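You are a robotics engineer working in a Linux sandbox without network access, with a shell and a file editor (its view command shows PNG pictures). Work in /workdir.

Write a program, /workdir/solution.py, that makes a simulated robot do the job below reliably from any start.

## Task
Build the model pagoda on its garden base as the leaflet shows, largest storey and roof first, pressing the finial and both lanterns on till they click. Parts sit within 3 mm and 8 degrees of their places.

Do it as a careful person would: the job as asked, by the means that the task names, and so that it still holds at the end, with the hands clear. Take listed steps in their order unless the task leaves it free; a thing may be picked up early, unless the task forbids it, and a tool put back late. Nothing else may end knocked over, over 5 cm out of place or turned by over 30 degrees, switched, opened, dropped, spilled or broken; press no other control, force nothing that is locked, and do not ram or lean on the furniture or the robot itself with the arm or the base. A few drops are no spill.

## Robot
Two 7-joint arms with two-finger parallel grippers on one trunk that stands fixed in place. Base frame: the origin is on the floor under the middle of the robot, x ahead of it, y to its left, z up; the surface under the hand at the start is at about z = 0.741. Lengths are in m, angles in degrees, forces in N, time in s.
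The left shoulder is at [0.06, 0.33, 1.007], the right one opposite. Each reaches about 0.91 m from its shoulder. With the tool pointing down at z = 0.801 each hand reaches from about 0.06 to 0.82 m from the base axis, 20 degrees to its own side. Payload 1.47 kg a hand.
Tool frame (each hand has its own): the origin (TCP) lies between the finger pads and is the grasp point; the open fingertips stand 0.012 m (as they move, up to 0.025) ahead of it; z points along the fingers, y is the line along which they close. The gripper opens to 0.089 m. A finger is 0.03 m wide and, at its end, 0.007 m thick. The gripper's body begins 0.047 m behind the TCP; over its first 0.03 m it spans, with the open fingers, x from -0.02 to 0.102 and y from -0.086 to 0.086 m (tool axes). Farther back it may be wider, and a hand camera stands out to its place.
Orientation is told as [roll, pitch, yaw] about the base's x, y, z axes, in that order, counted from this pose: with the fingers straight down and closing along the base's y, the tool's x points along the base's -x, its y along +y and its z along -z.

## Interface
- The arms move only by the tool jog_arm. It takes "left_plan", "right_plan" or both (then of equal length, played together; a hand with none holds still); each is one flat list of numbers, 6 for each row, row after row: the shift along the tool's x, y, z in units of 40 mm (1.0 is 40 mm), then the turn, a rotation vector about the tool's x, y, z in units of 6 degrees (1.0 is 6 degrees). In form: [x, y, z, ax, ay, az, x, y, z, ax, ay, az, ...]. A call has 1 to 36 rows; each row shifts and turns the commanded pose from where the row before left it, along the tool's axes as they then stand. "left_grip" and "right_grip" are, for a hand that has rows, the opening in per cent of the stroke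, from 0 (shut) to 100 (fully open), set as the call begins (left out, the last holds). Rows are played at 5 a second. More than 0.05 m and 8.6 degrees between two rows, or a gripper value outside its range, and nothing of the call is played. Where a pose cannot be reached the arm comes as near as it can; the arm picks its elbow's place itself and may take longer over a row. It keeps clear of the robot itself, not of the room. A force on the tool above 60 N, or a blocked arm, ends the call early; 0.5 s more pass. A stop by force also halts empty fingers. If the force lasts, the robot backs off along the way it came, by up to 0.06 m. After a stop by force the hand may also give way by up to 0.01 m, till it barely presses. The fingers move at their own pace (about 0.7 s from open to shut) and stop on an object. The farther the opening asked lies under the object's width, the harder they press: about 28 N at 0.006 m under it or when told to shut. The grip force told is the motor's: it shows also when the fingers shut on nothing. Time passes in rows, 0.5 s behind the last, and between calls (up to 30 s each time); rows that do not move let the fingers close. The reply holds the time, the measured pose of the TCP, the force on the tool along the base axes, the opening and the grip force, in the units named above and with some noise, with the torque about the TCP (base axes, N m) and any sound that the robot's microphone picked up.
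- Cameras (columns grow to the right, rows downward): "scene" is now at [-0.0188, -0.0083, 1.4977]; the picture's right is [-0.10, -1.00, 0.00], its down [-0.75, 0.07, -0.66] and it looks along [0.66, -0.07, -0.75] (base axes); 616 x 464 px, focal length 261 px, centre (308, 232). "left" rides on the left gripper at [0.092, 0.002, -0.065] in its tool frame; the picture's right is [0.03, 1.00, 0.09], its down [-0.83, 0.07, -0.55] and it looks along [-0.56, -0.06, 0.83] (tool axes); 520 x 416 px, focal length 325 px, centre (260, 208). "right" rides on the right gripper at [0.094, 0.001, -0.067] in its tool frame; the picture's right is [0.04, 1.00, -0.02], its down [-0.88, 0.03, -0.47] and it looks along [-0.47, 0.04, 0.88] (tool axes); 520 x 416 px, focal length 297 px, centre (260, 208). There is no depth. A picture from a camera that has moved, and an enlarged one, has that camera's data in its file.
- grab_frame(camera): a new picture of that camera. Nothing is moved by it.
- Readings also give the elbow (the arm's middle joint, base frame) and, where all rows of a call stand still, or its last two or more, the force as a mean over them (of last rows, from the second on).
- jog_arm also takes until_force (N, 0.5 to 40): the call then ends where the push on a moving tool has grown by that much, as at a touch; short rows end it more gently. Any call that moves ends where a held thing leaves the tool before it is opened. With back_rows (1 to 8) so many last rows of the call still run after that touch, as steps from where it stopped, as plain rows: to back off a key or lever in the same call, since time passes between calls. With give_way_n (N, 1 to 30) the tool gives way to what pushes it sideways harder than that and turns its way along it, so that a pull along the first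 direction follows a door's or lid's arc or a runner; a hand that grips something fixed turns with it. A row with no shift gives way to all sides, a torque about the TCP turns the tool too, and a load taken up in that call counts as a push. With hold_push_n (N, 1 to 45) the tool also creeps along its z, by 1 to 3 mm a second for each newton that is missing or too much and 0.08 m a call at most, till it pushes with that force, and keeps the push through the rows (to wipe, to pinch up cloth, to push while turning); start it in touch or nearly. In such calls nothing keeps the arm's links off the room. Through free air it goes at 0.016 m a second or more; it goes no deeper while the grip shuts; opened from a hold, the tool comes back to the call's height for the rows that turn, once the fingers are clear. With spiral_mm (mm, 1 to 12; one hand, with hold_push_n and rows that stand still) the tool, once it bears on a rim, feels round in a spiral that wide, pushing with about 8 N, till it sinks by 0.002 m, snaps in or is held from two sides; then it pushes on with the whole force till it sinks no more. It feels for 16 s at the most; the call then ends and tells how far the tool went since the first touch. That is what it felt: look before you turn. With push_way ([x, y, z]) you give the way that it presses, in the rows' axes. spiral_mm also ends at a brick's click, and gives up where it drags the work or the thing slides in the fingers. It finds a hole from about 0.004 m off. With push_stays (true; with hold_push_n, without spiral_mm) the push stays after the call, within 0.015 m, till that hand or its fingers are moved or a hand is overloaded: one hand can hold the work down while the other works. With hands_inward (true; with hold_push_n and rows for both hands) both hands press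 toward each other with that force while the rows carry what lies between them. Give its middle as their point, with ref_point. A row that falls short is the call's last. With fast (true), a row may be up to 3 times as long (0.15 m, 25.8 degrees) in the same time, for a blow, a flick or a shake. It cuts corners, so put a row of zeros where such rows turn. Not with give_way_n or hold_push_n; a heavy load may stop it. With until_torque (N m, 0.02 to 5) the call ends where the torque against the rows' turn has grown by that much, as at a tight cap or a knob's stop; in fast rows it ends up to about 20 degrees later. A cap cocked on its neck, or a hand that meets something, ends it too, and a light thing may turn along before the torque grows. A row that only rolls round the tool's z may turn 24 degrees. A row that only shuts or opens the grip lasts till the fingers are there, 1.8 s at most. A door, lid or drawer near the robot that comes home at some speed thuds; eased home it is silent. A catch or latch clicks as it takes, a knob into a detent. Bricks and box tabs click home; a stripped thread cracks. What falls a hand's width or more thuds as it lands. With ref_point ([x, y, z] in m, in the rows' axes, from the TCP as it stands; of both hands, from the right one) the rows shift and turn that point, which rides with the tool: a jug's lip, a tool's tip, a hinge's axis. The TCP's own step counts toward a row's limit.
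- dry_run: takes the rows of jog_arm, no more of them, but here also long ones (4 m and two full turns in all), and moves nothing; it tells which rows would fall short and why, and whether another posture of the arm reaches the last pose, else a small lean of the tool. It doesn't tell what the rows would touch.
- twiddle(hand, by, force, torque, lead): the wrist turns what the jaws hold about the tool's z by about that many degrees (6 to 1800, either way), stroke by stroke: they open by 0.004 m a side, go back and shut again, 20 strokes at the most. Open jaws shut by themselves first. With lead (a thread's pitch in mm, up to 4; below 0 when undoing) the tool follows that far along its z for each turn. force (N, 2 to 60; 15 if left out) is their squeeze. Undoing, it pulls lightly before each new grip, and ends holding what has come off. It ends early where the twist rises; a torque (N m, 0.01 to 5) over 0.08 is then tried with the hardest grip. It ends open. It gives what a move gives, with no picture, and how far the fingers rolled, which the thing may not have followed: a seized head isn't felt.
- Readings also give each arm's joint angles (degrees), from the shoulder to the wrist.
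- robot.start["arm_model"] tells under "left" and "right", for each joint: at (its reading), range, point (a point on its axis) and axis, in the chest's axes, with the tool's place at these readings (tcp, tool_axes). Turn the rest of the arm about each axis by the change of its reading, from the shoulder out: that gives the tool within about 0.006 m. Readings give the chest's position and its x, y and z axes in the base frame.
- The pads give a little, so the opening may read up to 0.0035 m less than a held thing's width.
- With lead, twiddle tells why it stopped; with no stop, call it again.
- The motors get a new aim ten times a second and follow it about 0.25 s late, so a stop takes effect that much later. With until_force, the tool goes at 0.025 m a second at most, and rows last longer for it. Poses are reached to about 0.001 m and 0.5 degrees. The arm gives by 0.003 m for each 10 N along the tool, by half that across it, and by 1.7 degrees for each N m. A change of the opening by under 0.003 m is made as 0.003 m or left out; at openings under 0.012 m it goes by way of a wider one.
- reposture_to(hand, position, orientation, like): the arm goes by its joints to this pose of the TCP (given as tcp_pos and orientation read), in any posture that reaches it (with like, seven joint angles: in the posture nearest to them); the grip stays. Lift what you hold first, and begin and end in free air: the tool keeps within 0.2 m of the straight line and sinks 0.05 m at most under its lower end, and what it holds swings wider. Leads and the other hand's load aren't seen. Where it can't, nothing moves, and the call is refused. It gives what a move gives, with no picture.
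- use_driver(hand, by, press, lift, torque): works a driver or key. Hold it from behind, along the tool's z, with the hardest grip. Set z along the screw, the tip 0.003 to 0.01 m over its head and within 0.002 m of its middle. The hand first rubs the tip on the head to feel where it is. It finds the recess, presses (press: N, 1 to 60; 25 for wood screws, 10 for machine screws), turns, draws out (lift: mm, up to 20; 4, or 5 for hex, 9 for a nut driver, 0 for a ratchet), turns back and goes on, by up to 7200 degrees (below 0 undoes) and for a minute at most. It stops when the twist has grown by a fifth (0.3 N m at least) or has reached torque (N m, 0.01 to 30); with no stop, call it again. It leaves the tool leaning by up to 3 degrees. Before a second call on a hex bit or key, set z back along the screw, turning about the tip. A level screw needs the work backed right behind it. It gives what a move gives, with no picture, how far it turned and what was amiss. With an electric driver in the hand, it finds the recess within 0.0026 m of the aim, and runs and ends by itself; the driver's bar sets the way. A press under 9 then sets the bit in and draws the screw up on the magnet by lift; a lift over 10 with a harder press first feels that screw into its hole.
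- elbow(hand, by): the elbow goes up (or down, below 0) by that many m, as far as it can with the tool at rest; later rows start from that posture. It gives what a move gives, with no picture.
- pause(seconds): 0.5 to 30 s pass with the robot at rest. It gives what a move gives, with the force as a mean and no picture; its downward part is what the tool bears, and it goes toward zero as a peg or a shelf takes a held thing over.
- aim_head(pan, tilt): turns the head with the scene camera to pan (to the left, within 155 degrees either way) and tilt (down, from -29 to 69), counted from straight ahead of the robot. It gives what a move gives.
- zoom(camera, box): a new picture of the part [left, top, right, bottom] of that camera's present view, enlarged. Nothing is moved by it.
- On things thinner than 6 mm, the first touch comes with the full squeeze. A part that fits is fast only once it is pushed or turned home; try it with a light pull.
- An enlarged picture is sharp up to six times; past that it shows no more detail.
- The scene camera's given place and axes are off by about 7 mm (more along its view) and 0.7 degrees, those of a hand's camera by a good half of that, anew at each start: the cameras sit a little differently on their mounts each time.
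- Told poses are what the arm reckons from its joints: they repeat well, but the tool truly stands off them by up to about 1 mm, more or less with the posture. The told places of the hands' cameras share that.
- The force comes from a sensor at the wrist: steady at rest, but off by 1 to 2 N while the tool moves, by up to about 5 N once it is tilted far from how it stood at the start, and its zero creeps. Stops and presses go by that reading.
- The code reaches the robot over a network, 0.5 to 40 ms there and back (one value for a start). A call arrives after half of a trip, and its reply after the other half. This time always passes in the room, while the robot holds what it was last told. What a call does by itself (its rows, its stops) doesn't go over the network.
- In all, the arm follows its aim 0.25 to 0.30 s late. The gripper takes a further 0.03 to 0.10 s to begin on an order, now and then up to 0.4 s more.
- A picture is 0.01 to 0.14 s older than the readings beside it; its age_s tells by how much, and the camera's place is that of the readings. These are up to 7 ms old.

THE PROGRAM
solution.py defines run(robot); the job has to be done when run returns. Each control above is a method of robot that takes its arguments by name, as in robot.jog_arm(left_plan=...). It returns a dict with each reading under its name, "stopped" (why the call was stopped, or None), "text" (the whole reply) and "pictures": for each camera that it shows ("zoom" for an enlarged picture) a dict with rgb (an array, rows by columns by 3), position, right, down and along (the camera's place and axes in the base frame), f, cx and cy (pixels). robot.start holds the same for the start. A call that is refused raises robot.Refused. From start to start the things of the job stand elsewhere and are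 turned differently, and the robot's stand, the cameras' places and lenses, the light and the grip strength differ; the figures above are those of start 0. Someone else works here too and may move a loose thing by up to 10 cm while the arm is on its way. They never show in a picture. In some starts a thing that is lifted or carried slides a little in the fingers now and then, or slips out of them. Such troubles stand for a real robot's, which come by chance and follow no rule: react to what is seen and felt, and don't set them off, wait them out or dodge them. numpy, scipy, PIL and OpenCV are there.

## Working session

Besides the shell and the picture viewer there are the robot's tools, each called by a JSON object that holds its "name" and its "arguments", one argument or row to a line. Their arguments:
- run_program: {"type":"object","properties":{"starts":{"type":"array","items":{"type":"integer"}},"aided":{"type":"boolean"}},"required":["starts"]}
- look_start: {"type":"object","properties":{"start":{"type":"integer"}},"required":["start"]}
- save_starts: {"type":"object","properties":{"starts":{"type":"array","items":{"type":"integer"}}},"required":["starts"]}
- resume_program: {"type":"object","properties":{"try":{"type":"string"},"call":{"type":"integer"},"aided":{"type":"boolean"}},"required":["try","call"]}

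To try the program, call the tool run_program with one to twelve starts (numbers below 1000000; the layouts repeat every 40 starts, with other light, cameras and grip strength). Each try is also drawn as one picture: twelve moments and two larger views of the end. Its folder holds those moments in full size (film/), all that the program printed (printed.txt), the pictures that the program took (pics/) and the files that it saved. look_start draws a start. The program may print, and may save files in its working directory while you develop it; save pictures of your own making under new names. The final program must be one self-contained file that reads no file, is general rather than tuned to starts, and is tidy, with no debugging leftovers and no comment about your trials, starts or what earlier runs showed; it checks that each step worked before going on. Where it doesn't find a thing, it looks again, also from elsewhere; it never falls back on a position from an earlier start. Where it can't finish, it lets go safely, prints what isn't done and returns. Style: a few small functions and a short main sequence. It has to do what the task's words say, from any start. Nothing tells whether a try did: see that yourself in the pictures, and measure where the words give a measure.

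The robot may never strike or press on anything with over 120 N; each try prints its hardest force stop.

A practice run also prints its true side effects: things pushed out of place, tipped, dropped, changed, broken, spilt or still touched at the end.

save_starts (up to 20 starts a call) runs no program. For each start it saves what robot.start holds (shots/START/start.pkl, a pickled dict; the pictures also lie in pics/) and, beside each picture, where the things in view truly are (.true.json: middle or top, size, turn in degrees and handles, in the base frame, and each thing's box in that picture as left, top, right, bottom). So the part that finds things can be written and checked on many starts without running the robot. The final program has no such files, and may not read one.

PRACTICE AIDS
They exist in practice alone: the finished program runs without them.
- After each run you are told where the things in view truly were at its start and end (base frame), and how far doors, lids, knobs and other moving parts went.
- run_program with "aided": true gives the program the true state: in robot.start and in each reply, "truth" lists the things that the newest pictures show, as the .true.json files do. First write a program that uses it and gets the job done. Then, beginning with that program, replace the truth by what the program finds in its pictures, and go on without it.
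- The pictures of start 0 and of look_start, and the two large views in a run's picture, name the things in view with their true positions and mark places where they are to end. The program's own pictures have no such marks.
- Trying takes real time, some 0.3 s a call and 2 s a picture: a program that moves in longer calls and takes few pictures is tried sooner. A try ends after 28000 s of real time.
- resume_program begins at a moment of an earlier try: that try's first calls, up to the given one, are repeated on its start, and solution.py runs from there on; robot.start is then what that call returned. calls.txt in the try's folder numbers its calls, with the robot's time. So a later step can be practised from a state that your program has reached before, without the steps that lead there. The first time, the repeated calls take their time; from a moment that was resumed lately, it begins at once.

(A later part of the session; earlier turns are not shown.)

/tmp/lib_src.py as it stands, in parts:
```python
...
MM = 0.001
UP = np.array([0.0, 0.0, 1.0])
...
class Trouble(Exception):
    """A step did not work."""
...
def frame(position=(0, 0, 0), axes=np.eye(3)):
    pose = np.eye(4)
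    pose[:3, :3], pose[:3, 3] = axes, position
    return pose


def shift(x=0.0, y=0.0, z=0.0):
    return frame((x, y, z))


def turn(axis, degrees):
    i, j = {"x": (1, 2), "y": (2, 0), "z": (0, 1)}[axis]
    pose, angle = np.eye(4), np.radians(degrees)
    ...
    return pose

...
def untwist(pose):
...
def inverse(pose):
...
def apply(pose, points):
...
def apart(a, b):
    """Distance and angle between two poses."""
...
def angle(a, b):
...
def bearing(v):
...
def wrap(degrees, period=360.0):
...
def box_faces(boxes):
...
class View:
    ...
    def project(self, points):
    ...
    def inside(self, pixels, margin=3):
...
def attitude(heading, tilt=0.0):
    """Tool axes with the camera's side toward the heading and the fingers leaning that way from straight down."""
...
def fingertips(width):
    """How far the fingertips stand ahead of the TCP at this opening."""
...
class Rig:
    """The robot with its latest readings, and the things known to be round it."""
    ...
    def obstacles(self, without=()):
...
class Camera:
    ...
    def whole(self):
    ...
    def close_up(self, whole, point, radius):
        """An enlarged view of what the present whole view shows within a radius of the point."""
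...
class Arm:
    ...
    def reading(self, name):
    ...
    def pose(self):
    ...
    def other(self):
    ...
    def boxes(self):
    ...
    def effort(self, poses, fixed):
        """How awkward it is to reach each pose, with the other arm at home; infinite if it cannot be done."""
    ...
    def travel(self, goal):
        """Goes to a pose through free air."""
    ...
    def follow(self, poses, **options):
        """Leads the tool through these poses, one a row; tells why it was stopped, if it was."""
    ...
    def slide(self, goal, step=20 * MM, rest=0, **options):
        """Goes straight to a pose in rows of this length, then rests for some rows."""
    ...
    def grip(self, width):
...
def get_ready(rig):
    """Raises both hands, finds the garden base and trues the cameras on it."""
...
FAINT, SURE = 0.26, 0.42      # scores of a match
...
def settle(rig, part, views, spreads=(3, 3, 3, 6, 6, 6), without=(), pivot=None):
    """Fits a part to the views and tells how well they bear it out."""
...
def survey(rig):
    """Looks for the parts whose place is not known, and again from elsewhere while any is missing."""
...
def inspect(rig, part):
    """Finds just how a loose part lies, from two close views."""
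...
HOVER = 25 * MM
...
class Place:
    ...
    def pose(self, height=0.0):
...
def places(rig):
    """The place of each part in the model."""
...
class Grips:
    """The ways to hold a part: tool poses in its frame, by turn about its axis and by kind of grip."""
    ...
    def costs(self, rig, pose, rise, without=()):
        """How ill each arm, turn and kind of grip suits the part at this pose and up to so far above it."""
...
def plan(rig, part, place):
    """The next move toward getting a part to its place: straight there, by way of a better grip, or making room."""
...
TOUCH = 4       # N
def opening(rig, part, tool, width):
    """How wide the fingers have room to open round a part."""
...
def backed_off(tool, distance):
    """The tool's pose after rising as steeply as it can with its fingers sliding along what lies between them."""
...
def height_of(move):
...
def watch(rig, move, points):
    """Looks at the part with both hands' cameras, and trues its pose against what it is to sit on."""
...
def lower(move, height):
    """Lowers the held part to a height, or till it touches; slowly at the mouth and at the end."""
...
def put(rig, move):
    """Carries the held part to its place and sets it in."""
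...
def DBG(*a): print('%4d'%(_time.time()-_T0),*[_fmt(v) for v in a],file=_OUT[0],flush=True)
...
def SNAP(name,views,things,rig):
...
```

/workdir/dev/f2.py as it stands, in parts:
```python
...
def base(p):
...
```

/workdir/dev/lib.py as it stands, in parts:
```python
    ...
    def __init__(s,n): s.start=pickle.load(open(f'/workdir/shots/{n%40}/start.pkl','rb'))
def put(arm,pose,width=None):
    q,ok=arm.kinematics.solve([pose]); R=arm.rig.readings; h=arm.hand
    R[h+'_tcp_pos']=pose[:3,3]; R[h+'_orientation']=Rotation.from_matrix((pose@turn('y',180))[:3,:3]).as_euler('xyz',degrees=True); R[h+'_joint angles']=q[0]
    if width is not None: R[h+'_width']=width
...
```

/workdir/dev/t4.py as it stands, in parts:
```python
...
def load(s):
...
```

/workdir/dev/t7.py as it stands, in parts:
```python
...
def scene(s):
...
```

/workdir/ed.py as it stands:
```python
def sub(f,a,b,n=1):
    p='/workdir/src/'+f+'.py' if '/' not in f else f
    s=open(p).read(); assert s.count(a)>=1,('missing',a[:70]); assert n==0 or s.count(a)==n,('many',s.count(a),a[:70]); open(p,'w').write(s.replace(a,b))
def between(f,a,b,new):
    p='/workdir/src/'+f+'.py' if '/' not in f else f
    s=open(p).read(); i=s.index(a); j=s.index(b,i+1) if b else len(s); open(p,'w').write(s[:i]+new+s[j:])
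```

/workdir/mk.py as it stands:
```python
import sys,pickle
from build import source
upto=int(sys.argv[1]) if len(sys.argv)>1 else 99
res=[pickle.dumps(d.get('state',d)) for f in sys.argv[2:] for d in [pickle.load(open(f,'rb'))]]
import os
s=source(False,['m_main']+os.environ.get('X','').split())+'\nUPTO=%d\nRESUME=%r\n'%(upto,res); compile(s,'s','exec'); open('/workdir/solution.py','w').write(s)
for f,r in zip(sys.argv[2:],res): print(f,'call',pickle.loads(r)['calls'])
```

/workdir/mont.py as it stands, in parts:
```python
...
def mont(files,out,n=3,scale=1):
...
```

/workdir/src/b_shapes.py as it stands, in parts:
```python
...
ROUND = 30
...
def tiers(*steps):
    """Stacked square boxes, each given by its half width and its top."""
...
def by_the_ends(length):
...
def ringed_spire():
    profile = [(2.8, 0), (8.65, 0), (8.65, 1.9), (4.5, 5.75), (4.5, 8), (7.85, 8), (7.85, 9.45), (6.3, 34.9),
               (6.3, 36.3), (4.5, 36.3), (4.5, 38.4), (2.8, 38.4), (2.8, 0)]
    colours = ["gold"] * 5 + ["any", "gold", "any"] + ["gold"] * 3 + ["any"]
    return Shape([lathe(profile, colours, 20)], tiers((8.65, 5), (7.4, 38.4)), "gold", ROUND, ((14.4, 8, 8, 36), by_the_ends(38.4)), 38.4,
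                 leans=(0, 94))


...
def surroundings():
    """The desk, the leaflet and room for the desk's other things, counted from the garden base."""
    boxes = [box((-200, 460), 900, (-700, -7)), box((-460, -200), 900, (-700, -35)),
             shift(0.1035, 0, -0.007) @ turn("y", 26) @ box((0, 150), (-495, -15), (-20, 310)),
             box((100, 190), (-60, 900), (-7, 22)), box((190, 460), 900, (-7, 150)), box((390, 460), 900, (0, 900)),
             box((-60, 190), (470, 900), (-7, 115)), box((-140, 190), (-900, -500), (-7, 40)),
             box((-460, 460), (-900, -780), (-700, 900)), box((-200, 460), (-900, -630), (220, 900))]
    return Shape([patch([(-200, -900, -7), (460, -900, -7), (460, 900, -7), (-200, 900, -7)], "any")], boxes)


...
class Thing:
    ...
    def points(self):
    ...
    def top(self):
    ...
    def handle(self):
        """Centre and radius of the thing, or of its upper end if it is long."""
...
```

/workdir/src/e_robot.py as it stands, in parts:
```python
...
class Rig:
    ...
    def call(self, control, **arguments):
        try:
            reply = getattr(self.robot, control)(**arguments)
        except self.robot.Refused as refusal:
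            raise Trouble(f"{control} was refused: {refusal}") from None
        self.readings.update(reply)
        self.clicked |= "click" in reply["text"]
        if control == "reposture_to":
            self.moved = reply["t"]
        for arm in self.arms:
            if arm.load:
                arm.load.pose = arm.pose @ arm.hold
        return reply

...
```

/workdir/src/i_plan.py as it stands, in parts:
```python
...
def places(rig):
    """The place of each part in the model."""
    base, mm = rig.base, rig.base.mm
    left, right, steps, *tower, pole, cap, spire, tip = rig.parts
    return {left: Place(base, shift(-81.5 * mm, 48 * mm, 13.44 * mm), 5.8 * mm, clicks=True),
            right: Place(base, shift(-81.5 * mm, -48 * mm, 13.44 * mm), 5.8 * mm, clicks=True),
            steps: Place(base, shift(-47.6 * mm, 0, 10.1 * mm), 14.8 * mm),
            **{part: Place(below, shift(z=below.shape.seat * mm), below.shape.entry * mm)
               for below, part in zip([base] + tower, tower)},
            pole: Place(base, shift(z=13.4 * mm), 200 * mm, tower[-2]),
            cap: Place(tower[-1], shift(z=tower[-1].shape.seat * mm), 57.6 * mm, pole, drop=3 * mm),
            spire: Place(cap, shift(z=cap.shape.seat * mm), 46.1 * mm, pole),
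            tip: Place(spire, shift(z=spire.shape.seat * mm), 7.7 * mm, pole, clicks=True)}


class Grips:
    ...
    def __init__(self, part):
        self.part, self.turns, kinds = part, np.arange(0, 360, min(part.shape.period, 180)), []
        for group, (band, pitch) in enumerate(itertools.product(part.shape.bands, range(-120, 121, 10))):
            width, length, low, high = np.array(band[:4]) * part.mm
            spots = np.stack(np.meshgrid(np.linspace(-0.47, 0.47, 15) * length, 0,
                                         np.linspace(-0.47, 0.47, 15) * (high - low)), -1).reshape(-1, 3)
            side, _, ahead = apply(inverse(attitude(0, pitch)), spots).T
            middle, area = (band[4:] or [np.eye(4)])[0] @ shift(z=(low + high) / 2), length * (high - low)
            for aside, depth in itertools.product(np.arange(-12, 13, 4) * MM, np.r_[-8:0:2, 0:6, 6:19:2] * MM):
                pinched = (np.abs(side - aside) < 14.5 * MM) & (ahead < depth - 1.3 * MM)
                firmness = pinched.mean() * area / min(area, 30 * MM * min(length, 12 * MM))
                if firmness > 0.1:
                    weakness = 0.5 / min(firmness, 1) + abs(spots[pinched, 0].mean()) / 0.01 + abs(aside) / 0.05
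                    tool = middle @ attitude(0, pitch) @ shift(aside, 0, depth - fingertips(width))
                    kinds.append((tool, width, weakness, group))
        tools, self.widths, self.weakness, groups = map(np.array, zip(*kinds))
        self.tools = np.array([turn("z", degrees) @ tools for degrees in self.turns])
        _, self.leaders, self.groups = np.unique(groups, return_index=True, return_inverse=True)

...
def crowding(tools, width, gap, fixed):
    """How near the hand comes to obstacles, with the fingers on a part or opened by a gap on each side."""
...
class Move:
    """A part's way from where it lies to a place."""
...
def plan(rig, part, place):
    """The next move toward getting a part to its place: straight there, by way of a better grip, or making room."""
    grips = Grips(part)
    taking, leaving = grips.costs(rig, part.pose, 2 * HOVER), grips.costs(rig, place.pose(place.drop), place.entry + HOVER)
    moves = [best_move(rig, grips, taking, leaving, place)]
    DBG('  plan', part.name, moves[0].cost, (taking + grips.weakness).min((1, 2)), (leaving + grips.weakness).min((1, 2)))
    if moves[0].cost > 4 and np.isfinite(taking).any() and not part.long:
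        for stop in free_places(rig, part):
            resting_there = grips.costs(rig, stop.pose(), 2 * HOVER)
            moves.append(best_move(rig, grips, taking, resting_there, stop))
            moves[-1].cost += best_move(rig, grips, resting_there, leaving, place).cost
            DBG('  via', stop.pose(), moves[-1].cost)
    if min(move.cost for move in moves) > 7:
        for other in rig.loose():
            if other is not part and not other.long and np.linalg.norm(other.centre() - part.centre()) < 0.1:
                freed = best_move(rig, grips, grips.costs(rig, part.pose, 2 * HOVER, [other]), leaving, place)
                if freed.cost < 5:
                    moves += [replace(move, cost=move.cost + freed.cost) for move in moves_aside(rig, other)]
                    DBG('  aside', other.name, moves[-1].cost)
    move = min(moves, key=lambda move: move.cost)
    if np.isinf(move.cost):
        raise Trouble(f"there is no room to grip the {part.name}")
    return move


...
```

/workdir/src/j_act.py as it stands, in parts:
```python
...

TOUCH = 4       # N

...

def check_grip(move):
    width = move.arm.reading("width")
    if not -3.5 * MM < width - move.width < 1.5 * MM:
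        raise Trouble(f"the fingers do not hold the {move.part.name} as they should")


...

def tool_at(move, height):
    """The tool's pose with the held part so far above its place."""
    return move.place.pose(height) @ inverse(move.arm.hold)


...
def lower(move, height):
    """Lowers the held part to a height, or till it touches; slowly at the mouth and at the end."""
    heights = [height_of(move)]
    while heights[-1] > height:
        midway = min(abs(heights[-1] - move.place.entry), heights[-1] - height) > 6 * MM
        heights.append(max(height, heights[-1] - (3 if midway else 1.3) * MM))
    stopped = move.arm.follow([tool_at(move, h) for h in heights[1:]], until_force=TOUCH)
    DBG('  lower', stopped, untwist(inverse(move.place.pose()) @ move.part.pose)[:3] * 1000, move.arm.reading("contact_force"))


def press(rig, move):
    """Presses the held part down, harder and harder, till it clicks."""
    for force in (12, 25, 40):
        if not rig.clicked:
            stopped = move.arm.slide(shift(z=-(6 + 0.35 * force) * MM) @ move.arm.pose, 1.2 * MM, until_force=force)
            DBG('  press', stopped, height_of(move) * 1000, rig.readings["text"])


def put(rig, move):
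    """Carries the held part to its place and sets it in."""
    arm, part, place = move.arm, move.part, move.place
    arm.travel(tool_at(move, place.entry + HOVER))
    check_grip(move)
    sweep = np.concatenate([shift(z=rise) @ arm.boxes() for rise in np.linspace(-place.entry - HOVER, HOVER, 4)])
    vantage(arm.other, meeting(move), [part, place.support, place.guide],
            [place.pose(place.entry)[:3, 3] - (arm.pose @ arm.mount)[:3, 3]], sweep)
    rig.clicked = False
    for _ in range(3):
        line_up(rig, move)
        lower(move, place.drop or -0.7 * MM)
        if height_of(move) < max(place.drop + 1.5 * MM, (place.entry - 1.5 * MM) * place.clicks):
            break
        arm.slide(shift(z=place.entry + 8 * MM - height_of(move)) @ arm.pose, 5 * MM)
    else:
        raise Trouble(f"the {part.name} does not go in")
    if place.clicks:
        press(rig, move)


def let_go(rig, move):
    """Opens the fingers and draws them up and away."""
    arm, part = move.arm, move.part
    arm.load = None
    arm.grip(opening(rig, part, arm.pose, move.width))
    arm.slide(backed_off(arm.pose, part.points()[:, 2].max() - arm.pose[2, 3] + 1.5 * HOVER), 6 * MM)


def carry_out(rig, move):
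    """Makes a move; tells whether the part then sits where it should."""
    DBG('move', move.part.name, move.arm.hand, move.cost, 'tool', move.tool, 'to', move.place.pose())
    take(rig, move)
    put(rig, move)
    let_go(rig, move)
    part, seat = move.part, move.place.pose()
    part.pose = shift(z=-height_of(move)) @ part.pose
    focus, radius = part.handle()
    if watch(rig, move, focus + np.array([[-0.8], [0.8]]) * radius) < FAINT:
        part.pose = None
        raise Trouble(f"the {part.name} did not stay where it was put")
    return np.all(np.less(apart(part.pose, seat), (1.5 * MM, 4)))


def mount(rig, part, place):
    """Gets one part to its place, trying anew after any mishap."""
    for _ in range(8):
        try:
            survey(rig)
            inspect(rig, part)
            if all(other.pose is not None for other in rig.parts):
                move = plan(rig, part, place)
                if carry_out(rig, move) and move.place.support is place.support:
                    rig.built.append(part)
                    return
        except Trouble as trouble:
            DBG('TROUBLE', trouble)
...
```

```bash
cd /workdir/runs && cat 018_*/dbg.txt | cut -c1-300
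```

```text
  39   lower stopped in row 8 (right hand): the force on the tool changed by as much as was asked; the commanded pose now lies on the row's line, as far along as the tool got [0.14 0.09 1.64] [0.00 0.30 0.70]
  45   watch 0.467 off [0.22 0.11 1.38 0.06 -0.03 2.18] moved [0.09 -0.00 -0.25 0.08 -0.00 2.27]
  46 above [-0.38 0.67 4.76] [-0.20 0.20 -178.90] [0.10 0.30 0.00] ]
  49 touch [0.22 0.57 -0.14] [-0.10 0.30 -178.90] [0.00 0.00 0.80] ] | stopped in row 8 (right hand): the force on the tool changed by as much as was asked; the commanded pose now lies on the row's line, as far along as the tool got
  51   watch 0.452 off [0.24 0.15 1.42 0.06 -0.04 4.23] moved [0.02 0.03 0.03 0.00 -0.01 2.05]
  57 push 5 [1.12 0.37 -0.14] [0.00 0.20 -178.90] [-0.40 -0.20 5.60] ]
  61 push 10 [2.22 1.57 -0.74] [-0.20 0.50 -178.90] [-0.50 -0.40 10.20] ]
  66    !! 131 jog_arm [[heard snap]] None
  66 push 15 [2.32 1.47 -1.54] [-0.30 0.50 -178.90] [-3.40 -1.70 15.50] ] | heard: snap
  71 push 20 [2.62 1.67 -1.64] [-0.30 0.60 -178.90] [-5.50 -2.90 19.90] ]
  76 push 25 [2.82 1.87 -1.74] [-0.40 0.80 -178.90] [-6.50 -4.20 24.70] ]
  81 push 30 [3.22 2.17 -1.84] [-0.40 0.80 -178.90] [-8.80 -5.90 29.40] ]
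  86 push 40 [3.82 2.77 -2.04] [-0.60 1.10 -178.90] [-12.70 -8.20 39.60] ]
  88   watch 0.440 off [0.20 -0.03 0.09 -1.82 2.68 3.92] moved [0.84 0.54 -1.36 -2.09 2.56 -0.32]
  94 up [0.62 0.27 -1.24] [-0.20 0.10 -178.90] [0.80 1.00 2.00] ]
  97 at [-0.78 -0.33 -1.04] [-0.10 0.00 -178.90] [0.00 -0.10 0.10] ]
  99 step [0.12 -1.43 -1.64] [0.00 0.10 -178.90] [-1.00 -2.30 4.00] ]
 101 step [0.62 -1.83 -2.44] [-0.10 0.20 -179.00] [-1.50 -3.00 6.70] ]
 104 step [1.72 -2.83 -5.94] [0.00 0.20 -179.00] [0.30 -2.70 5.60] ]
 106 step [2.02 -3.23 -6.54] [0.00 0.40 -179.10] [-0.80 -5.40 9.90] ]
 108 step [2.12 -3.23 -6.64] [-0.10 0.40 -179.10] [-2.50 -6.20 13.10] ]
 111 step [2.32 -3.03 -6.74] [-0.10 0.50 -179.10] [-4.90 -7.50 17.30] ]
 117 at [-0.48 0.07 -1.94] [0.40 0.00 -178.90] [0.00 0.00 0.40] ]
 118 corr [-0.18 -0.63 -4.44] [0.40 0.00 -178.90] [-0.30 0.10 0.20] ]
 119 corr [0.32 -0.43 -5.34] [0.50 0.10 -178.90] [-1.50 -2.60 3.30] ]
 122 corr [1.12 -0.93 -6.64] [0.40 0.30 -179.00] [-1.10 -4.00 6.30] ]
 124 corr [1.02 -0.93 -6.74] [0.30 0.50 -179.00] [-0.30 -4.50 9.60] ]
 127 corr [0.92 -0.93 -6.84] [0.20 0.70 -179.00] [0.90 -3.30 11.10] ]
 130 corr [0.92 -0.83 -6.94] [0.20 0.80 -179.10] [-0.10 -5.60 15.50] ]
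 132 corr [0.82 -0.73 -7.04] [0.00 1.10 -179.10] [-0.40 -5.40 18.50] ]
 135 corr [0.82 -0.63 -7.14] [-0.10 1.20 -179.10] [-0.90 -6.30 21.90] ]
 139 up [-0.68 0.07 3.46] [0.40 0.10 -178.90] [-0.20 0.00 0.40] ]
 141   jumped [0.35 0.48]
 141   watch 0.477 off [0.90 1.58 0.26 0.03 0.03 4.84] moved [-0.15 1.07 0.19 2.06 -2.49 0.91]
```

```bash
cd /workdir/dev && cat > t11.py <<'E'
from t7 import *
def setup(s,name):
    rig,V,S=scene(s); Q=pickle.load(open(f'../data/p{s}.pkl','rb'))
    for p in rig.parts:
        p.pose=Q[p.name]; a=p.pose[:3,2]
        if p.shape.period==ROUND: p.pose=frame(p.pose[:3,3])@turn('z',bearing(a))@turn('y',angle(a,UP))
    for part,place in places(rig).items():
        if part.name==name: return rig,part,place
        part.pose=place.pose(); rig.built.append(part)
if __name__=='__main__':
  for a in sys.argv[1:]:
    s,n=a.split(':'); rig,part,place=setup(int(s),n); DBG(part.pose,inverse(rig.base.pose)@part.pose,place.pose())
    try: m=plan(rig,part,place); DBG(m.cost,m.arm.hand,m.tool)
    except Trouble as e: print(e)
    g=Grips(part)
    for c in (g.costs(rig,part.pose,.05),g.costs(rig,place.pose(place.drop),place.entry+HOVER)):
        c=(c+g.weakness).min((0,1)); print(' '.join('%d:%.1f'%(k%25*10-120,c[g.groups==k].min()) for k in range(g.groups.max()+1) if np.isfinite(c[g.groups==k].min())))
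E
python3 t11.py "10:spire block" 2:finial 10:finial 10:stair
```

```text
   0 <683.2 -207.9 756.4 y12.9 t0.1> <-15.5 -183.0 -0.2 y10.5 t0.1> <691.1 -24.5 975.0 y2.4 t0.0>
   1   plan spire block inf [inf 1.20] [inf inf]
   1   via <564.2 130.4 756.6 y2.4 t0.0> inf
   2   via <644.1 133.7 756.6 y2.4 t0.0> inf
   2   via <724.0 137.0 756.6 y2.4 t0.0> inf
there is no room to grip the spire block
-40:3.1 -30:3.0 -20:2.4 -10:1.7 0:1.2 10:1.7 20:2.3 30:2.9 40:3.0 50:3.1 60:3.0

   3 <814.3 -371.7 747.6 y-13.7 t93.1> <77.2 -483.6 -0.7 y-20.1 t93.1> <686.3 100.9 1023.9 y6.1 t0.0>
   6   plan finial inf [inf inf] [1.90 2.24]
there is no room to grip the finial

-90:2.4 -80:3.0 -70:3.2 -60:3.1 -50:3.0 -40:2.8 -30:2.6 -20:2.6 -10:2.7 10:1.9 20:2.2 30:2.4 40:2.6 50:2.9 60:3.2 70:3.2 80:2.9 90:2.2
   9 <653.3 -369.2 756.5 y-43.3 t0.0> <-52.1 -342.9 -0.1 y-45.7 t0.0> <691.1 -24.5 1024.8 y2.4 t0.0>
  12   plan finial 2.921 [inf 1.43] [2.31 2.21]
  12 2.921 right <2.8 0.0 31.8 y0.0 t160.0>
-40:2.8 -30:2.4 -20:2.1 -10:1.9 0:1.4 10:2.0 20:2.2 30:2.5 40:3.0 50:3.5 60:3.9
-90:2.5 -80:3.1 -70:3.2 -60:3.3 -50:3.1 -40:2.9 -30:2.8 -20:2.8 20:2.2 30:2.4 40:2.7 50:3.0 60:3.3 70:3.3 80:2.9 90:2.2
  16 <670.3 -402.0 756.5 y-82.3 t0.0> <-36.5 -376.3 -0.1 y-84.7 t0.0> <643.6 -26.4 766.6 y2.4 t0.0>
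  17   plan stair 3.340 [inf 1.67] [2.43 2.41]
  17 3.340 right <-8.0 0.0 30.2 y0.0 t180.0>
-40:2.8 -30:2.7 -20:2.3 -10:2.0 0:1.7 10:2.0 20:2.4 30:2.8 40:3.0 50:4.6 -20:6.7 -10:4.3 0:3.2
-40:8.0 -10:3.4 0:2.4 10:4.4 40:7.8
```

```bash
cd /workdir/dev && cat > w4.py <<'E'
from t7 import *
ims=[]
for s in (2,3,7,9,10,18,23,29,31,36,38):
    rig,V,S=scene(s)
    for v in (V[1],V[3]):
        im=v.rgb.copy()
        for b in rig.things[0].boxes[[2,3,6,7]]:
            for q in box_faces([rig.base.pose@b]):
                for a,c in zip(q,np.roll(q,1,0)):
                    P=np.linspace(a,c,300); P=P[apply(inverse(v.pose),P)[:,2]>.05]; px=v.project(P); px=px[v.inside(px)].astype(int)
                    for u in px: cv2.circle(im,tuple(map(int,u)),1,(0,255,255),-1)
        ims.append(im[:700,:620] if v is V[1] else im[:700,-620:])
mont(ims,'../pics/m.png',6,.5)
E
python3 w4.py
```

```text
(no output)
```

View /workdir/pics/m.png

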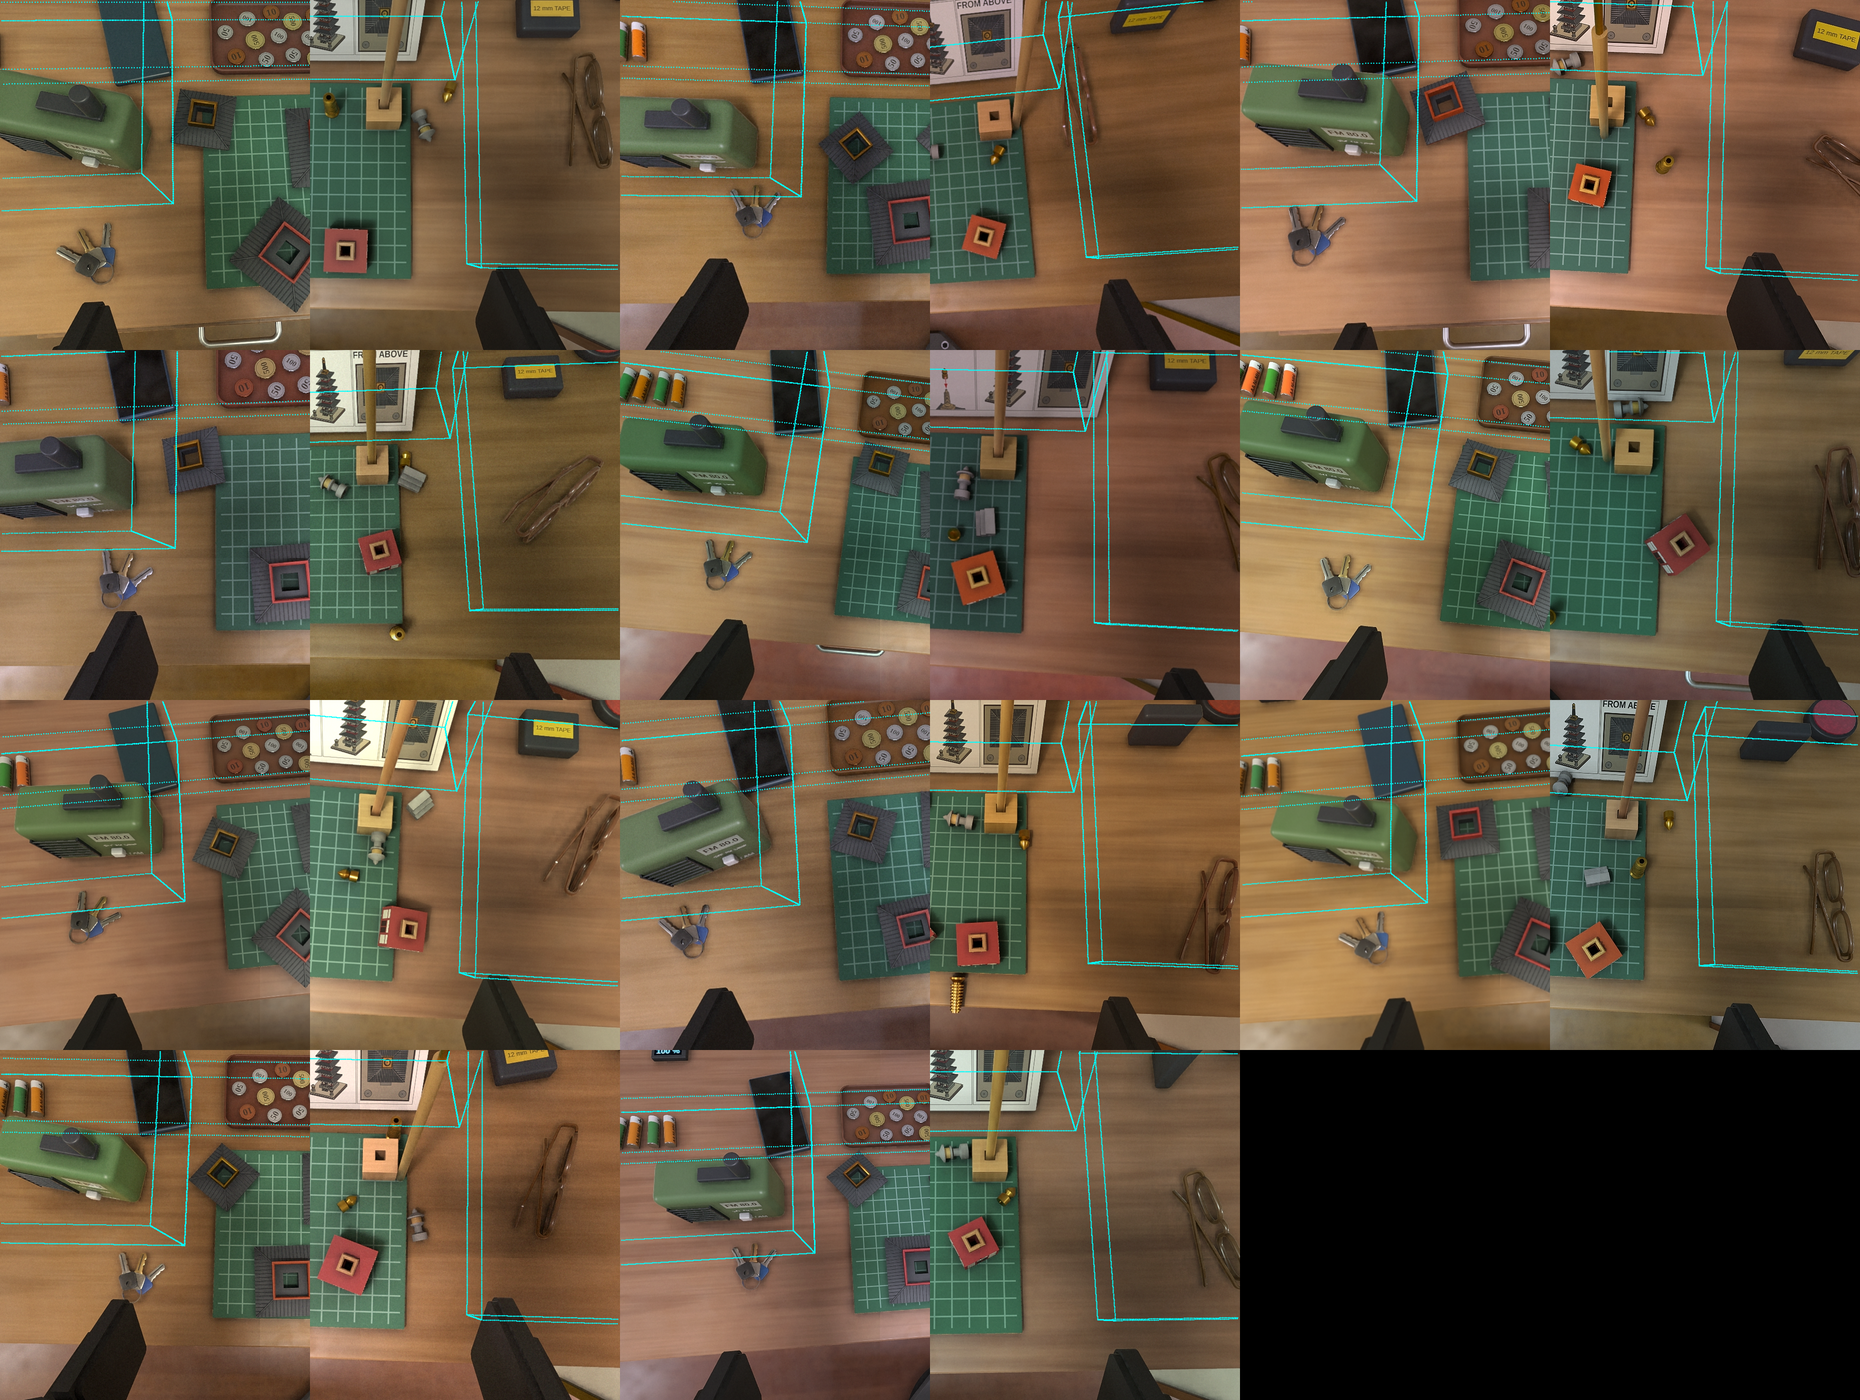

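```bash
cd /workdir && python3 - <<'E'
from ed import *
sub('b_shapes',"(-900, -500), (-7, 40)","(-900, -550), (-7, 40)")
sub('b_shapes','''tiers((8.65, 5), (7.4, 38.4)), "gold", ROUND, ((14.4, 8, 8, 36), by_the_ends(38.4)), 38.4,
                 leans=(0, 94))''','''tiers((8.65, 5), (7.4, 30), (6.2, 36.3), (4.5, 38.4)), "gold", ROUND,
                 ((14.4, 8, 8, 36), by_the_ends(38.4)), 38.4, leans=(0, 94))''')
sub('e_robot','''        self.clicked |= "click" in reply["text"]
''','''        heard = str(reply.get("heard"))
        self.clicked = (self.clicked or "snap" in heard or "click" in heard) and "pop" not in heard
''')
sub('i_plan',"5.8 * mm, clicks=True)","5.8 * mm, clicks=True, drop=1.5 * mm)",2)
sub('i_plan',"pole, drop=3 * mm)","pole, drop=6 * mm)")
sub('i_plan',"46.1 * mm, pole)","46.1 * mm, pole, drop=1 * mm)")
sub('i_plan',"pole, clicks=True)","pole, clicks=True, drop=2 * mm)")
sub('i_plan',"abs(aside) / 0.05\n","abs(aside) / 0.05\n                    weakness += ((pitch - 10) / 100) ** 2\n")
sub('i_plan',"moves[0].cost > 4 and","moves[0].cost > 5.5 and")
sub('j_act',"TOUCH = 4 ","TOUCH = 3 ")
between('j_act',"def check_grip","def tool_at",'''def holding(move):
    return -3.5 * MM < move.arm.reading("width") - move.width < 1.5 * MM


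def check_grip(move):
    if not holding(move):
        raise Trouble(f"the fingers do not hold the {move.part.name} as they should")


def approach(rig, move, width):
    """Brings the opened fingers down round the part, after a last look with the hand's own camera."""
    arm, part = move.arm, move.part
    arm.other.travel(arm.other.home)
    arm.grip(width)
    rise = part.points()[:, 2].max() - (part.pose @ move.tool)[2, 3] + 2 * HOVER
    arm.travel(backed_off(part.pose @ move.tool, rise))
    whole, (focus, radius) = arm.camera.whole(), part.handle()
    views = [arm.camera.close_up(whole, focus, radius + 8 * MM)]
    score = settle(rig, part, views, (1.5, 1.5, 1, 0.1, 0.1, 0.3))
    DBG('  hover', score, part.pose, arm.pose)
    SNAP('hover', views, [part], rig)
    if score < FAINT:
        raise Trouble(f"the {part.name} is no longer where it was")
    tool = part.pose @ move.tool
    arm.follow([backed_off(tool, height) for height in np.r_[rise - 5 * MM:0:-2.5 * MM, 0]], until_force=TOUCH)
    DBG('  down', untwist(inverse(tool) @ arm.pose) * 1000)
    if apart(arm.pose, tool)[0] > 1.8 * MM:
        arm.slide(backed_off(arm.pose, rise), 5 * MM)
        raise Trouble(f"the fingers met something on their way to the {part.name}")


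def take(rig, move):
    """Grips the part and lifts it."""
    arm, part = move.arm, move.part
    approach(rig, move, opening(rig, part, part.pose @ move.tool, move.width))
    arm.grip(max(0, move.width - 7 * MM))
    arm.load, arm.hold = part, inverse(arm.pose) @ part.pose
    DBG('  gripped', move.width * 1000, arm.reading("width") * 1000, arm.reading("grasp_force"), arm.reading("contact_force"))
    check_grip(move)
    arm.slide(shift(z=2 * HOVER) @ arm.pose, 5 * MM, until_force=4 * TOUCH)
    check_grip(move)


''')
between('j_act',"def press(rig","def put(",'')
sub('j_act',"lower(move, place.drop or -0.7 * MM)\n        if height_of(move) < max(place.drop + 1.5 * MM, (place.entry - 1.5 * MM) * place.clicks):\n            break","lower(move, place.drop)\n        if height_of(move) < place.drop + 1.3 * MM:\n            return")
between('j_act','''    else:
        raise Trouble(f"the {part.name} does not go in")''',None,'''    raise Trouble(f"the {part.name} does not go in")


def let_go(rig, move):
    """Opens the fingers and draws them up and away."""
    arm, part = move.arm, move.part
    arm.load = None
    arm.grip(opening(rig, part, arm.pose, max(move.width, arm.reading("width"))))
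    arm.slide(backed_off(arm.pose, part.points()[:, 2].max() - arm.pose[2, 3] + 1.5 * HOVER), 6 * MM)


def press(rig, part):
    """Presses straight down on a part's point, harder and harder, till it clicks."""
    move = plan_press(rig, part)
    arm, pushed, seen = move.arm, np.zeros(3), part.pose
    approach(rig, move, move.width)
    part.pose, straight, rest = seen, arm.pose[:3, 3], arm.reading("contact_force")
    while not rig.clicked and (force := arm.reading("contact_force") - rest)[2] < 43 and pushed[2] > -0.06:
        drift = straight - arm.pose[:3, 3]
        DBG('  press', drift * 1000, force)
        if drift[2] > 10 * MM:
            break
        step = np.r_[(drift + 0.25 * MM * force)[:2], -2 * MM]
        arm.slide(frame(step) @ arm.aim)
        pushed += step
    arm.slide(frame(-pushed) @ arm.aim, 4 * MM)
    arm.slide(shift(z=HOVER) @ arm.pose, 4 * MM)
    if not rig.clicked:
        raise Trouble(f"the {part.name} does not click")


def seated(part, place):
    """Whether the part sits in its place."""
    off = inverse(place.pose()) @ part.pose
    turned = part.shape.period != ROUND and abs(wrap(bearing(off[:3, 0]), part.shape.period)) > 5
    return np.linalg.norm(apply(off, part.middle) - part.middle) < 2.2 * MM and angle(off[:3, 2], UP) < 3 and not turned


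def carry_out(rig, move):
    """Makes a move, and looks how the part then lies."""
    DBG('move', move.part.name, move.arm.hand, move.cost, 'tool', move.tool, 'to', move.place.pose())
    take(rig, move)
    put(rig, move)
    let_go(rig, move)
    move.part.pose = shift(z=-height_of(move)) @ move.part.pose
    focus, radius = move.part.handle()
    if watch(rig, move, focus + np.array([[-0.8], [0.8]]) * radius) < FAINT:
        raise Trouble(f"the {move.part.name} did not stay where it was put")


def mount(rig, part, place):
    """Gets one part to its place, trying anew after any mishap."""
    for _ in range(8):
        try:
            survey(rig)
            inspect(rig, part)
            if any(other.pose is None for other in rig.parts):
                continue
            if not seated(part, place):
                carry_out(rig, plan(rig, part, place))
            if seated(part, place):
                if place.clicks and not rig.clicked:
                    press(rig, part)
                return rig.built.append(part)
        except Trouble as trouble:
            DBG('TROUBLE', trouble)
            if any(arm.load for arm in rig.arms):
                raise
    raise Trouble(f"the {part.name} could not be fitted")


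def run(robot):
    rig = Rig(robot)
    get_ready(rig)
    for part, place in places(rig).items():
        mount(rig, part, place)
''')
open('src/i_plan.py','a').write('''

def plan_press(rig, part):
    """How the edges of the fingers, a little apart, can bear on both sides of a part's point."""
    width, fixed = 6.5 * part.mm, rig.obstacles([part])
    ways = list(itertools.product(range(0, 360, 15), (0, 90, -90), (0, 10, -10, 20, -20)))
    tools = np.array([frame(part.top()) @ attitude(heading, tilt + lean)
                      @ shift(15 * MM * np.sign(tilt), 0, 12 * MM * bool(tilt) - fingertips(width))
                      for heading, tilt, lean in ways])
    costs = [arm.effort(tools, fixed) + arm.effort(shift(z=2 * HOVER) @ tools, fixed) for arm in rig.arms]
    costs += crowding(shift(z=-6 * MM) @ tools, width, 0, fixed) + np.abs(ways) @ (0, 0.003, 0.05)
    arm, k = np.unravel_index(costs.argmin(), costs.shape)
    DBG('  press plan', arm, ways[k], costs.min())
    if np.isinf(costs.min()):
        raise Trouble(f"there is no room to press the {part.name}")
    return Move(costs.min(), part, rig.arms[arm], inverse(part.pose) @ tools[k], width, None)
''')
sub('j_act',"DBG('  lower', stopped,","DBG('  lower', bool(stopped),")
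E
cd dev; export OMP_NUM_THREADS=1 OPENBLAS_NUM_THREADS=1; (python3 t10.py 3 7 9 18 23 > /tmp/a.txt 2>&1 & python3 t10.py 2 29 31 36 38 > /tmp/b.txt 2>&1 &) ; cd ..; python3 mk.py
```

```text
(no output)
```

{"name": "run_program", "arguments": {
  "starts": [10,3,38,9],
  "aided": true
}}

```text
start 10: the program ran to its end; ended at 239 s after 161 calls; force stops 0; side effects: pg lantern2 is still touched; picture: runs/019_start10/film.png
truly, at the start (base frame, m): pagoda storey middle [0.576, -0.215, 0.776], turned 110.0 degrees; pagoda roof middle [0.695, 0.243, 0.767], turned -173.0 degrees; pagoda storey middle [0.607, -0.401, 0.773], turned 22.0 degrees; pagoda roof middle [0.697, 0.114, 0.767], turned -89.0 degrees; pagoda storey middle [0.597, -0.141, 0.773], turned -40.0 degrees; pagoda roof middle [0.575, 0.263, 0.767], turned -96.0 degrees; pagoda storey middle [0.583, -0.299, 0.773], turned 17.0 degrees; pagoda roof middle [0.579, 0.151, 0.767], turned 156.0 degrees; pagoda storey middle [0.649, -0.159, 0.773], turned -100.0 degrees; pagoda roof middle [0.735, 0.355, 0.767], turned -99.0 degrees; heart pillar middle [0.743, -0.41, 0.889], turned 60.0 degrees; spire block middle [0.684, -0.208, 0.763], turned -168.0 degrees; ringed spire middle [0.531, -0.19, 0.769], turned -77.0 degrees; stone stair middle [0.671, -0.402, 0.764], turned -172.0 degrees; stone lantern middle [0.738, -0.265, 0.776], turned -146.0 degrees; stone lantern middle [0.714, -0.374, 0.766], turned -103.0 degrees
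truly, at the end (base frame, m): pagoda roof middle [0.695, 0.243, 0.767], turned -173.0 degrees; pagoda roof middle [0.697, 0.114, 0.767], turned -89.0 degrees; pagoda storey middle [0.597, -0.141, 0.773], turned -40.0 degrees; pagoda roof middle [0.575, 0.263, 0.767], turned -96.0 degrees; pagoda roof middle [0.579, 0.151, 0.767], turned 156.0 degrees; pagoda storey middle [0.649, -0.159, 0.773], turned -100.0 degrees; heart pillar middle [0.743, -0.41, 0.889], turned 60.0 degrees; stone stair middle [0.671, -0.402, 0.764], turned -172.0 degrees; spire finial middle [0.654, -0.369, 0.769], turned -167.0 degrees; stone lantern middle [0.609, 0.02, 0.789], turned -120.0 degrees; stone lantern middle [0.718, -0.374, 0.767], turned -93.0 degrees; pagoda leaflet middle [0.896, -0.307, 0.882], turned -87.0 degrees; green craft board middle [0.651, -0.026, 0.768], turned -88.0 degrees; garden base middle [0.671, -0.026, 0.771], turned -88.0 degrees

start 3: the program ran to its end; ended at 320 s after 256 calls; force stops 0; side effects: pg stairs is still touched; picture: runs/019_start3/film.png
truly, at the start (base frame, m): pagoda storey middle [0.508, -0.098, 0.776], turned -3.0 degrees; pagoda roof middle [0.49, 0.447, 0.767], turned 104.0 degrees; pagoda storey middle [0.515, 0.003, 0.773], turned -120.0 degrees; pagoda roof middle [0.618, 0.272, 0.767], turned 106.0 degrees; pagoda storey middle [0.547, -0.254, 0.773], turned -104.0 degrees; pagoda roof middle [0.481, 0.315, 0.767], turned -85.0 degrees; pagoda storey middle [0.536, -0.158, 0.773], turned -156.0 degrees; pagoda roof middle [0.608, 0.394, 0.767], turned -37.0 degrees; pagoda storey middle [0.581, 0.014, 0.773], turned 171.0 degrees; pagoda roof middle [0.579, 0.527, 0.767], turned -44.0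 degrees; heart pillar middle [0.69, -0.288, 0.892], turned -36.0 degrees; spire block middle [0.597, -0.055, 0.762], turned -113.0 degrees; ringed spire middle [0.464, 0.063, 0.776], turned 13.0 degrees; stone stair middle [0.653, 0.04, 0.763], turned -170.0 degrees; spire finial middle [0.649, -0.264, 0.763], turned -128.0 degrees; stone lantern middle [0.692, -0.096, 0.766], turned 63.0 degrees
truly, at the end (base frame, m): pagoda storey middle [0.508, -0.098, 0.776], turned -3.0 degrees; pagoda storey middle [0.515, 0.003, 0.773], turned -120.0 degrees; pagoda roof middle [0.618, 0.272, 0.767], turned 106.0 degrees; pagoda storey middle [0.581, 0.014, 0.773], turned 171.0 degrees; spire block middle [0.597, -0.055, 0.762], turned -113.0 degrees; ringed spire middle [0.464, 0.063, 0.776], turned 13.0 degrees; stone stair middle [0.6, -0.13, 0.788], turned -84.0 degrees; stone lantern middle [0.536, 0.074, 0.789], turned 34.0 degrees; pagoda leaflet middle [0.84, -0.076, 0.881], turned -84.0 degrees; green craft board middle [0.574, 0.128, 0.767], turned -84.0 degrees; garden base middle [0.593, 0.13, 0.771], turned -84.0 degrees; shop receipt middle [0.786, 0.165, 0.75], its own corners [[0.722, 0.184, 0.749], [0.732, 0.125, 0.749], [0.85, 0.146, 0.749], [0.84, 0.205, 0.749]], 100% lying open

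start 38: the program ran to its end; ended at 322 s after 269 calls; force stops 0; side effects: pg stairs is still touched; picture: runs/019_start38/film.png
truly, at the start (base frame, m): pagoda storey middle [0.499, -0.217, 0.766], turned 30.0 degrees; pagoda roof middle [0.489, 0.313, 0.757], turned 94.0 degrees; pagoda storey middle [0.498, -0.121, 0.762], turned 90.0 degrees; pagoda roof middle [0.487, 0.191, 0.757], turned -84.0 degrees; pagoda storey middle [0.569, -0.363, 0.762], turned -150.0 degrees; pagoda roof middle [0.606, 0.244, 0.757], turned -165.0 degrees; pagoda storey middle [0.487, -0.286, 0.762], turned 1.0 degrees; pagoda roof middle [0.611, 0.143, 0.757], turned 114.0 degrees; pagoda storey middle [0.566, -0.136, 0.762], turned -29.0 degrees; pagoda roof middle [0.63, 0.406, 0.757], turned -48.0 degrees; heart pillar middle [0.664, -0.375, 0.877], turned -34.0 degrees; spire block middle [0.59, -0.177, 0.752], turned -29.0 degrees; ringed spire middle [0.427, -0.099, 0.746], turned -83.0 degrees; stone stair middle [0.64, -0.104, 0.753], turned 51.0 degrees; spire finial middle [0.629, -0.398, 0.753], turned -118.0 degrees; stone lantern middle [0.637, -0.205, 0.765], turned -34.0 degrees
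truly, at the end (base frame, m): pagoda storey middle [0.499, -0.217, 0.766], turned 30.0 degrees; pagoda storey middle [0.498, -0.121, 0.762], turned 90.0 degrees; pagoda roof middle [0.487, 0.191, 0.757], turned -84.0 degrees; pagoda storey middle [0.569, -0.363, 0.762], turned -150.0 degrees; pagoda roof middle [0.606, 0.244, 0.757], turned -165.0 degrees; pagoda storey middle [0.488, -0.286, 0.762], turned 1.0 degrees; pagoda roof middle [0.611, 0.143, 0.757], turned 114.0 degrees; pagoda storey middle [0.566, -0.136, 0.762], turned -29.0 degrees; ringed spire middle [0.427, -0.099, 0.746], turned -83.0 degrees; stone stair middle [0.556, 0.001, 0.787], turned -87.0 degrees; spire finial middle [0.629, -0.398, 0.753], turned -118.0 degrees; stone lantern middle [0.52, 0.046, 0.778], turned -64.0 degrees; stone lantern middle [0.527, -0.048, 0.778], turned 28.0 degrees; garden base middle [0.583, 0.003, 0.761], turned -86.0 degrees; green craft board middle [0.564, 0.002, 0.757], turned -86.0 degrees; calculator plus button middle [0.728, 0.094, 0.755], slid to -0.0 (shut 0.0, open 0.002)
truly, parts that move: calculator plus button slides from 0 (shut) to 2 (open) mm: -0 at the start, -0 to -0 on the way, -0 at the end

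start 9: the program ran to its end; ended at 382 s after 313 calls; force stops 0; side effects: pg stairs is still touched; picture: runs/019_start9/film.png
truly, at the start (base frame, m): pagoda storey middle [0.493, -0.207, 0.776], turned 42.0 degrees; pagoda roof middle [0.629, 0.173, 0.766], turned -4.0 degrees; pagoda storey middle [0.47, -0.288, 0.772], turned -165.0 degrees; pagoda roof middle [0.508, 0.126, 0.766], turned -87.0 degrees; pagoda storey middle [0.52, -0.474, 0.772], turned -76.0 degrees; pagoda roof middle [0.51, 0.259, 0.766], turned 93.0 degrees; pagoda storey middle [0.475, -0.356, 0.772], turned -146.0 degrees; pagoda roof middle [0.631, 0.053, 0.766], turned -29.0 degrees; pagoda storey middle [0.563, -0.197, 0.772], turned 45.0 degrees; pagoda roof middle [0.658, 0.367, 0.763], turned 98.0 degrees; heart pillar middle [0.63, -0.469, 0.888], turned -106.0 degrees; spire block middle [0.573, -0.258, 0.762], turned -42.0 degrees; ringed spire middle [0.427, -0.492, 0.768], turned 142.0 degrees; stone stair middle [0.615, -0.518, 0.759], turned -114.0 degrees; spire finial middle [0.647, -0.513, 0.755], turned -100.0 degrees; stone lantern middle [0.655, -0.289, 0.775], turned -22.0 degrees
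truly, at the end (base frame, m): pagoda storey middle [0.495, -0.21, 0.776], turned 42.0 degrees; pagoda roof middle [0.631, 0.171, 0.766], turned -4.0 degrees; pagoda storey middle [0.472, -0.29, 0.772], turned -165.0 degrees; pagoda roof middle [0.51, 0.123, 0.766], turned -87.0 degrees; pagoda storey middle [0.522, -0.476, 0.772], turned -76.0 degrees; pagoda storey middle [0.477, -0.358, 0.772], turned -146.0 degrees; pagoda roof middle [0.633, 0.051, 0.766], turned -29.0 degrees; pagoda storey middle [0.565, -0.2, 0.772], turned 45.0 degrees; spire block middle [0.574, -0.26, 0.762], turned -42.0 degrees; stone stair middle [0.555, -0.08, 0.797], turned -92.0 degrees; stone lantern middle [0.528, -0.039, 0.789], turned -28.0 degrees; stone lantern middle [0.527, -0.135, 0.789], turned 156.0 degrees; green craft board middle [0.565, -0.082, 0.767], turned -91.0 degrees; garden base middle [0.588, -0.087, 0.771], turned -90.0 degrees; right pencil drawer middle [0.576, -0.167, 0.661], slid to 0.0425 (shut 0.0, open 0.3); calculator plus button middle [0.732, 0.027, 0.764], slid to -0.0 (shut 0.0, open 0.002)
truly, parts that move: right pencil drawer slides from 0 (shut) to 300 (open) mm: 42.5 at the start, 42.5 to 42.5 on the way, 42.5 at the end; calculator plus button slides from 0 (shut) to 2 (open) mm: -0 at the start, -0 to -0 on the way, -0 at the end
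```

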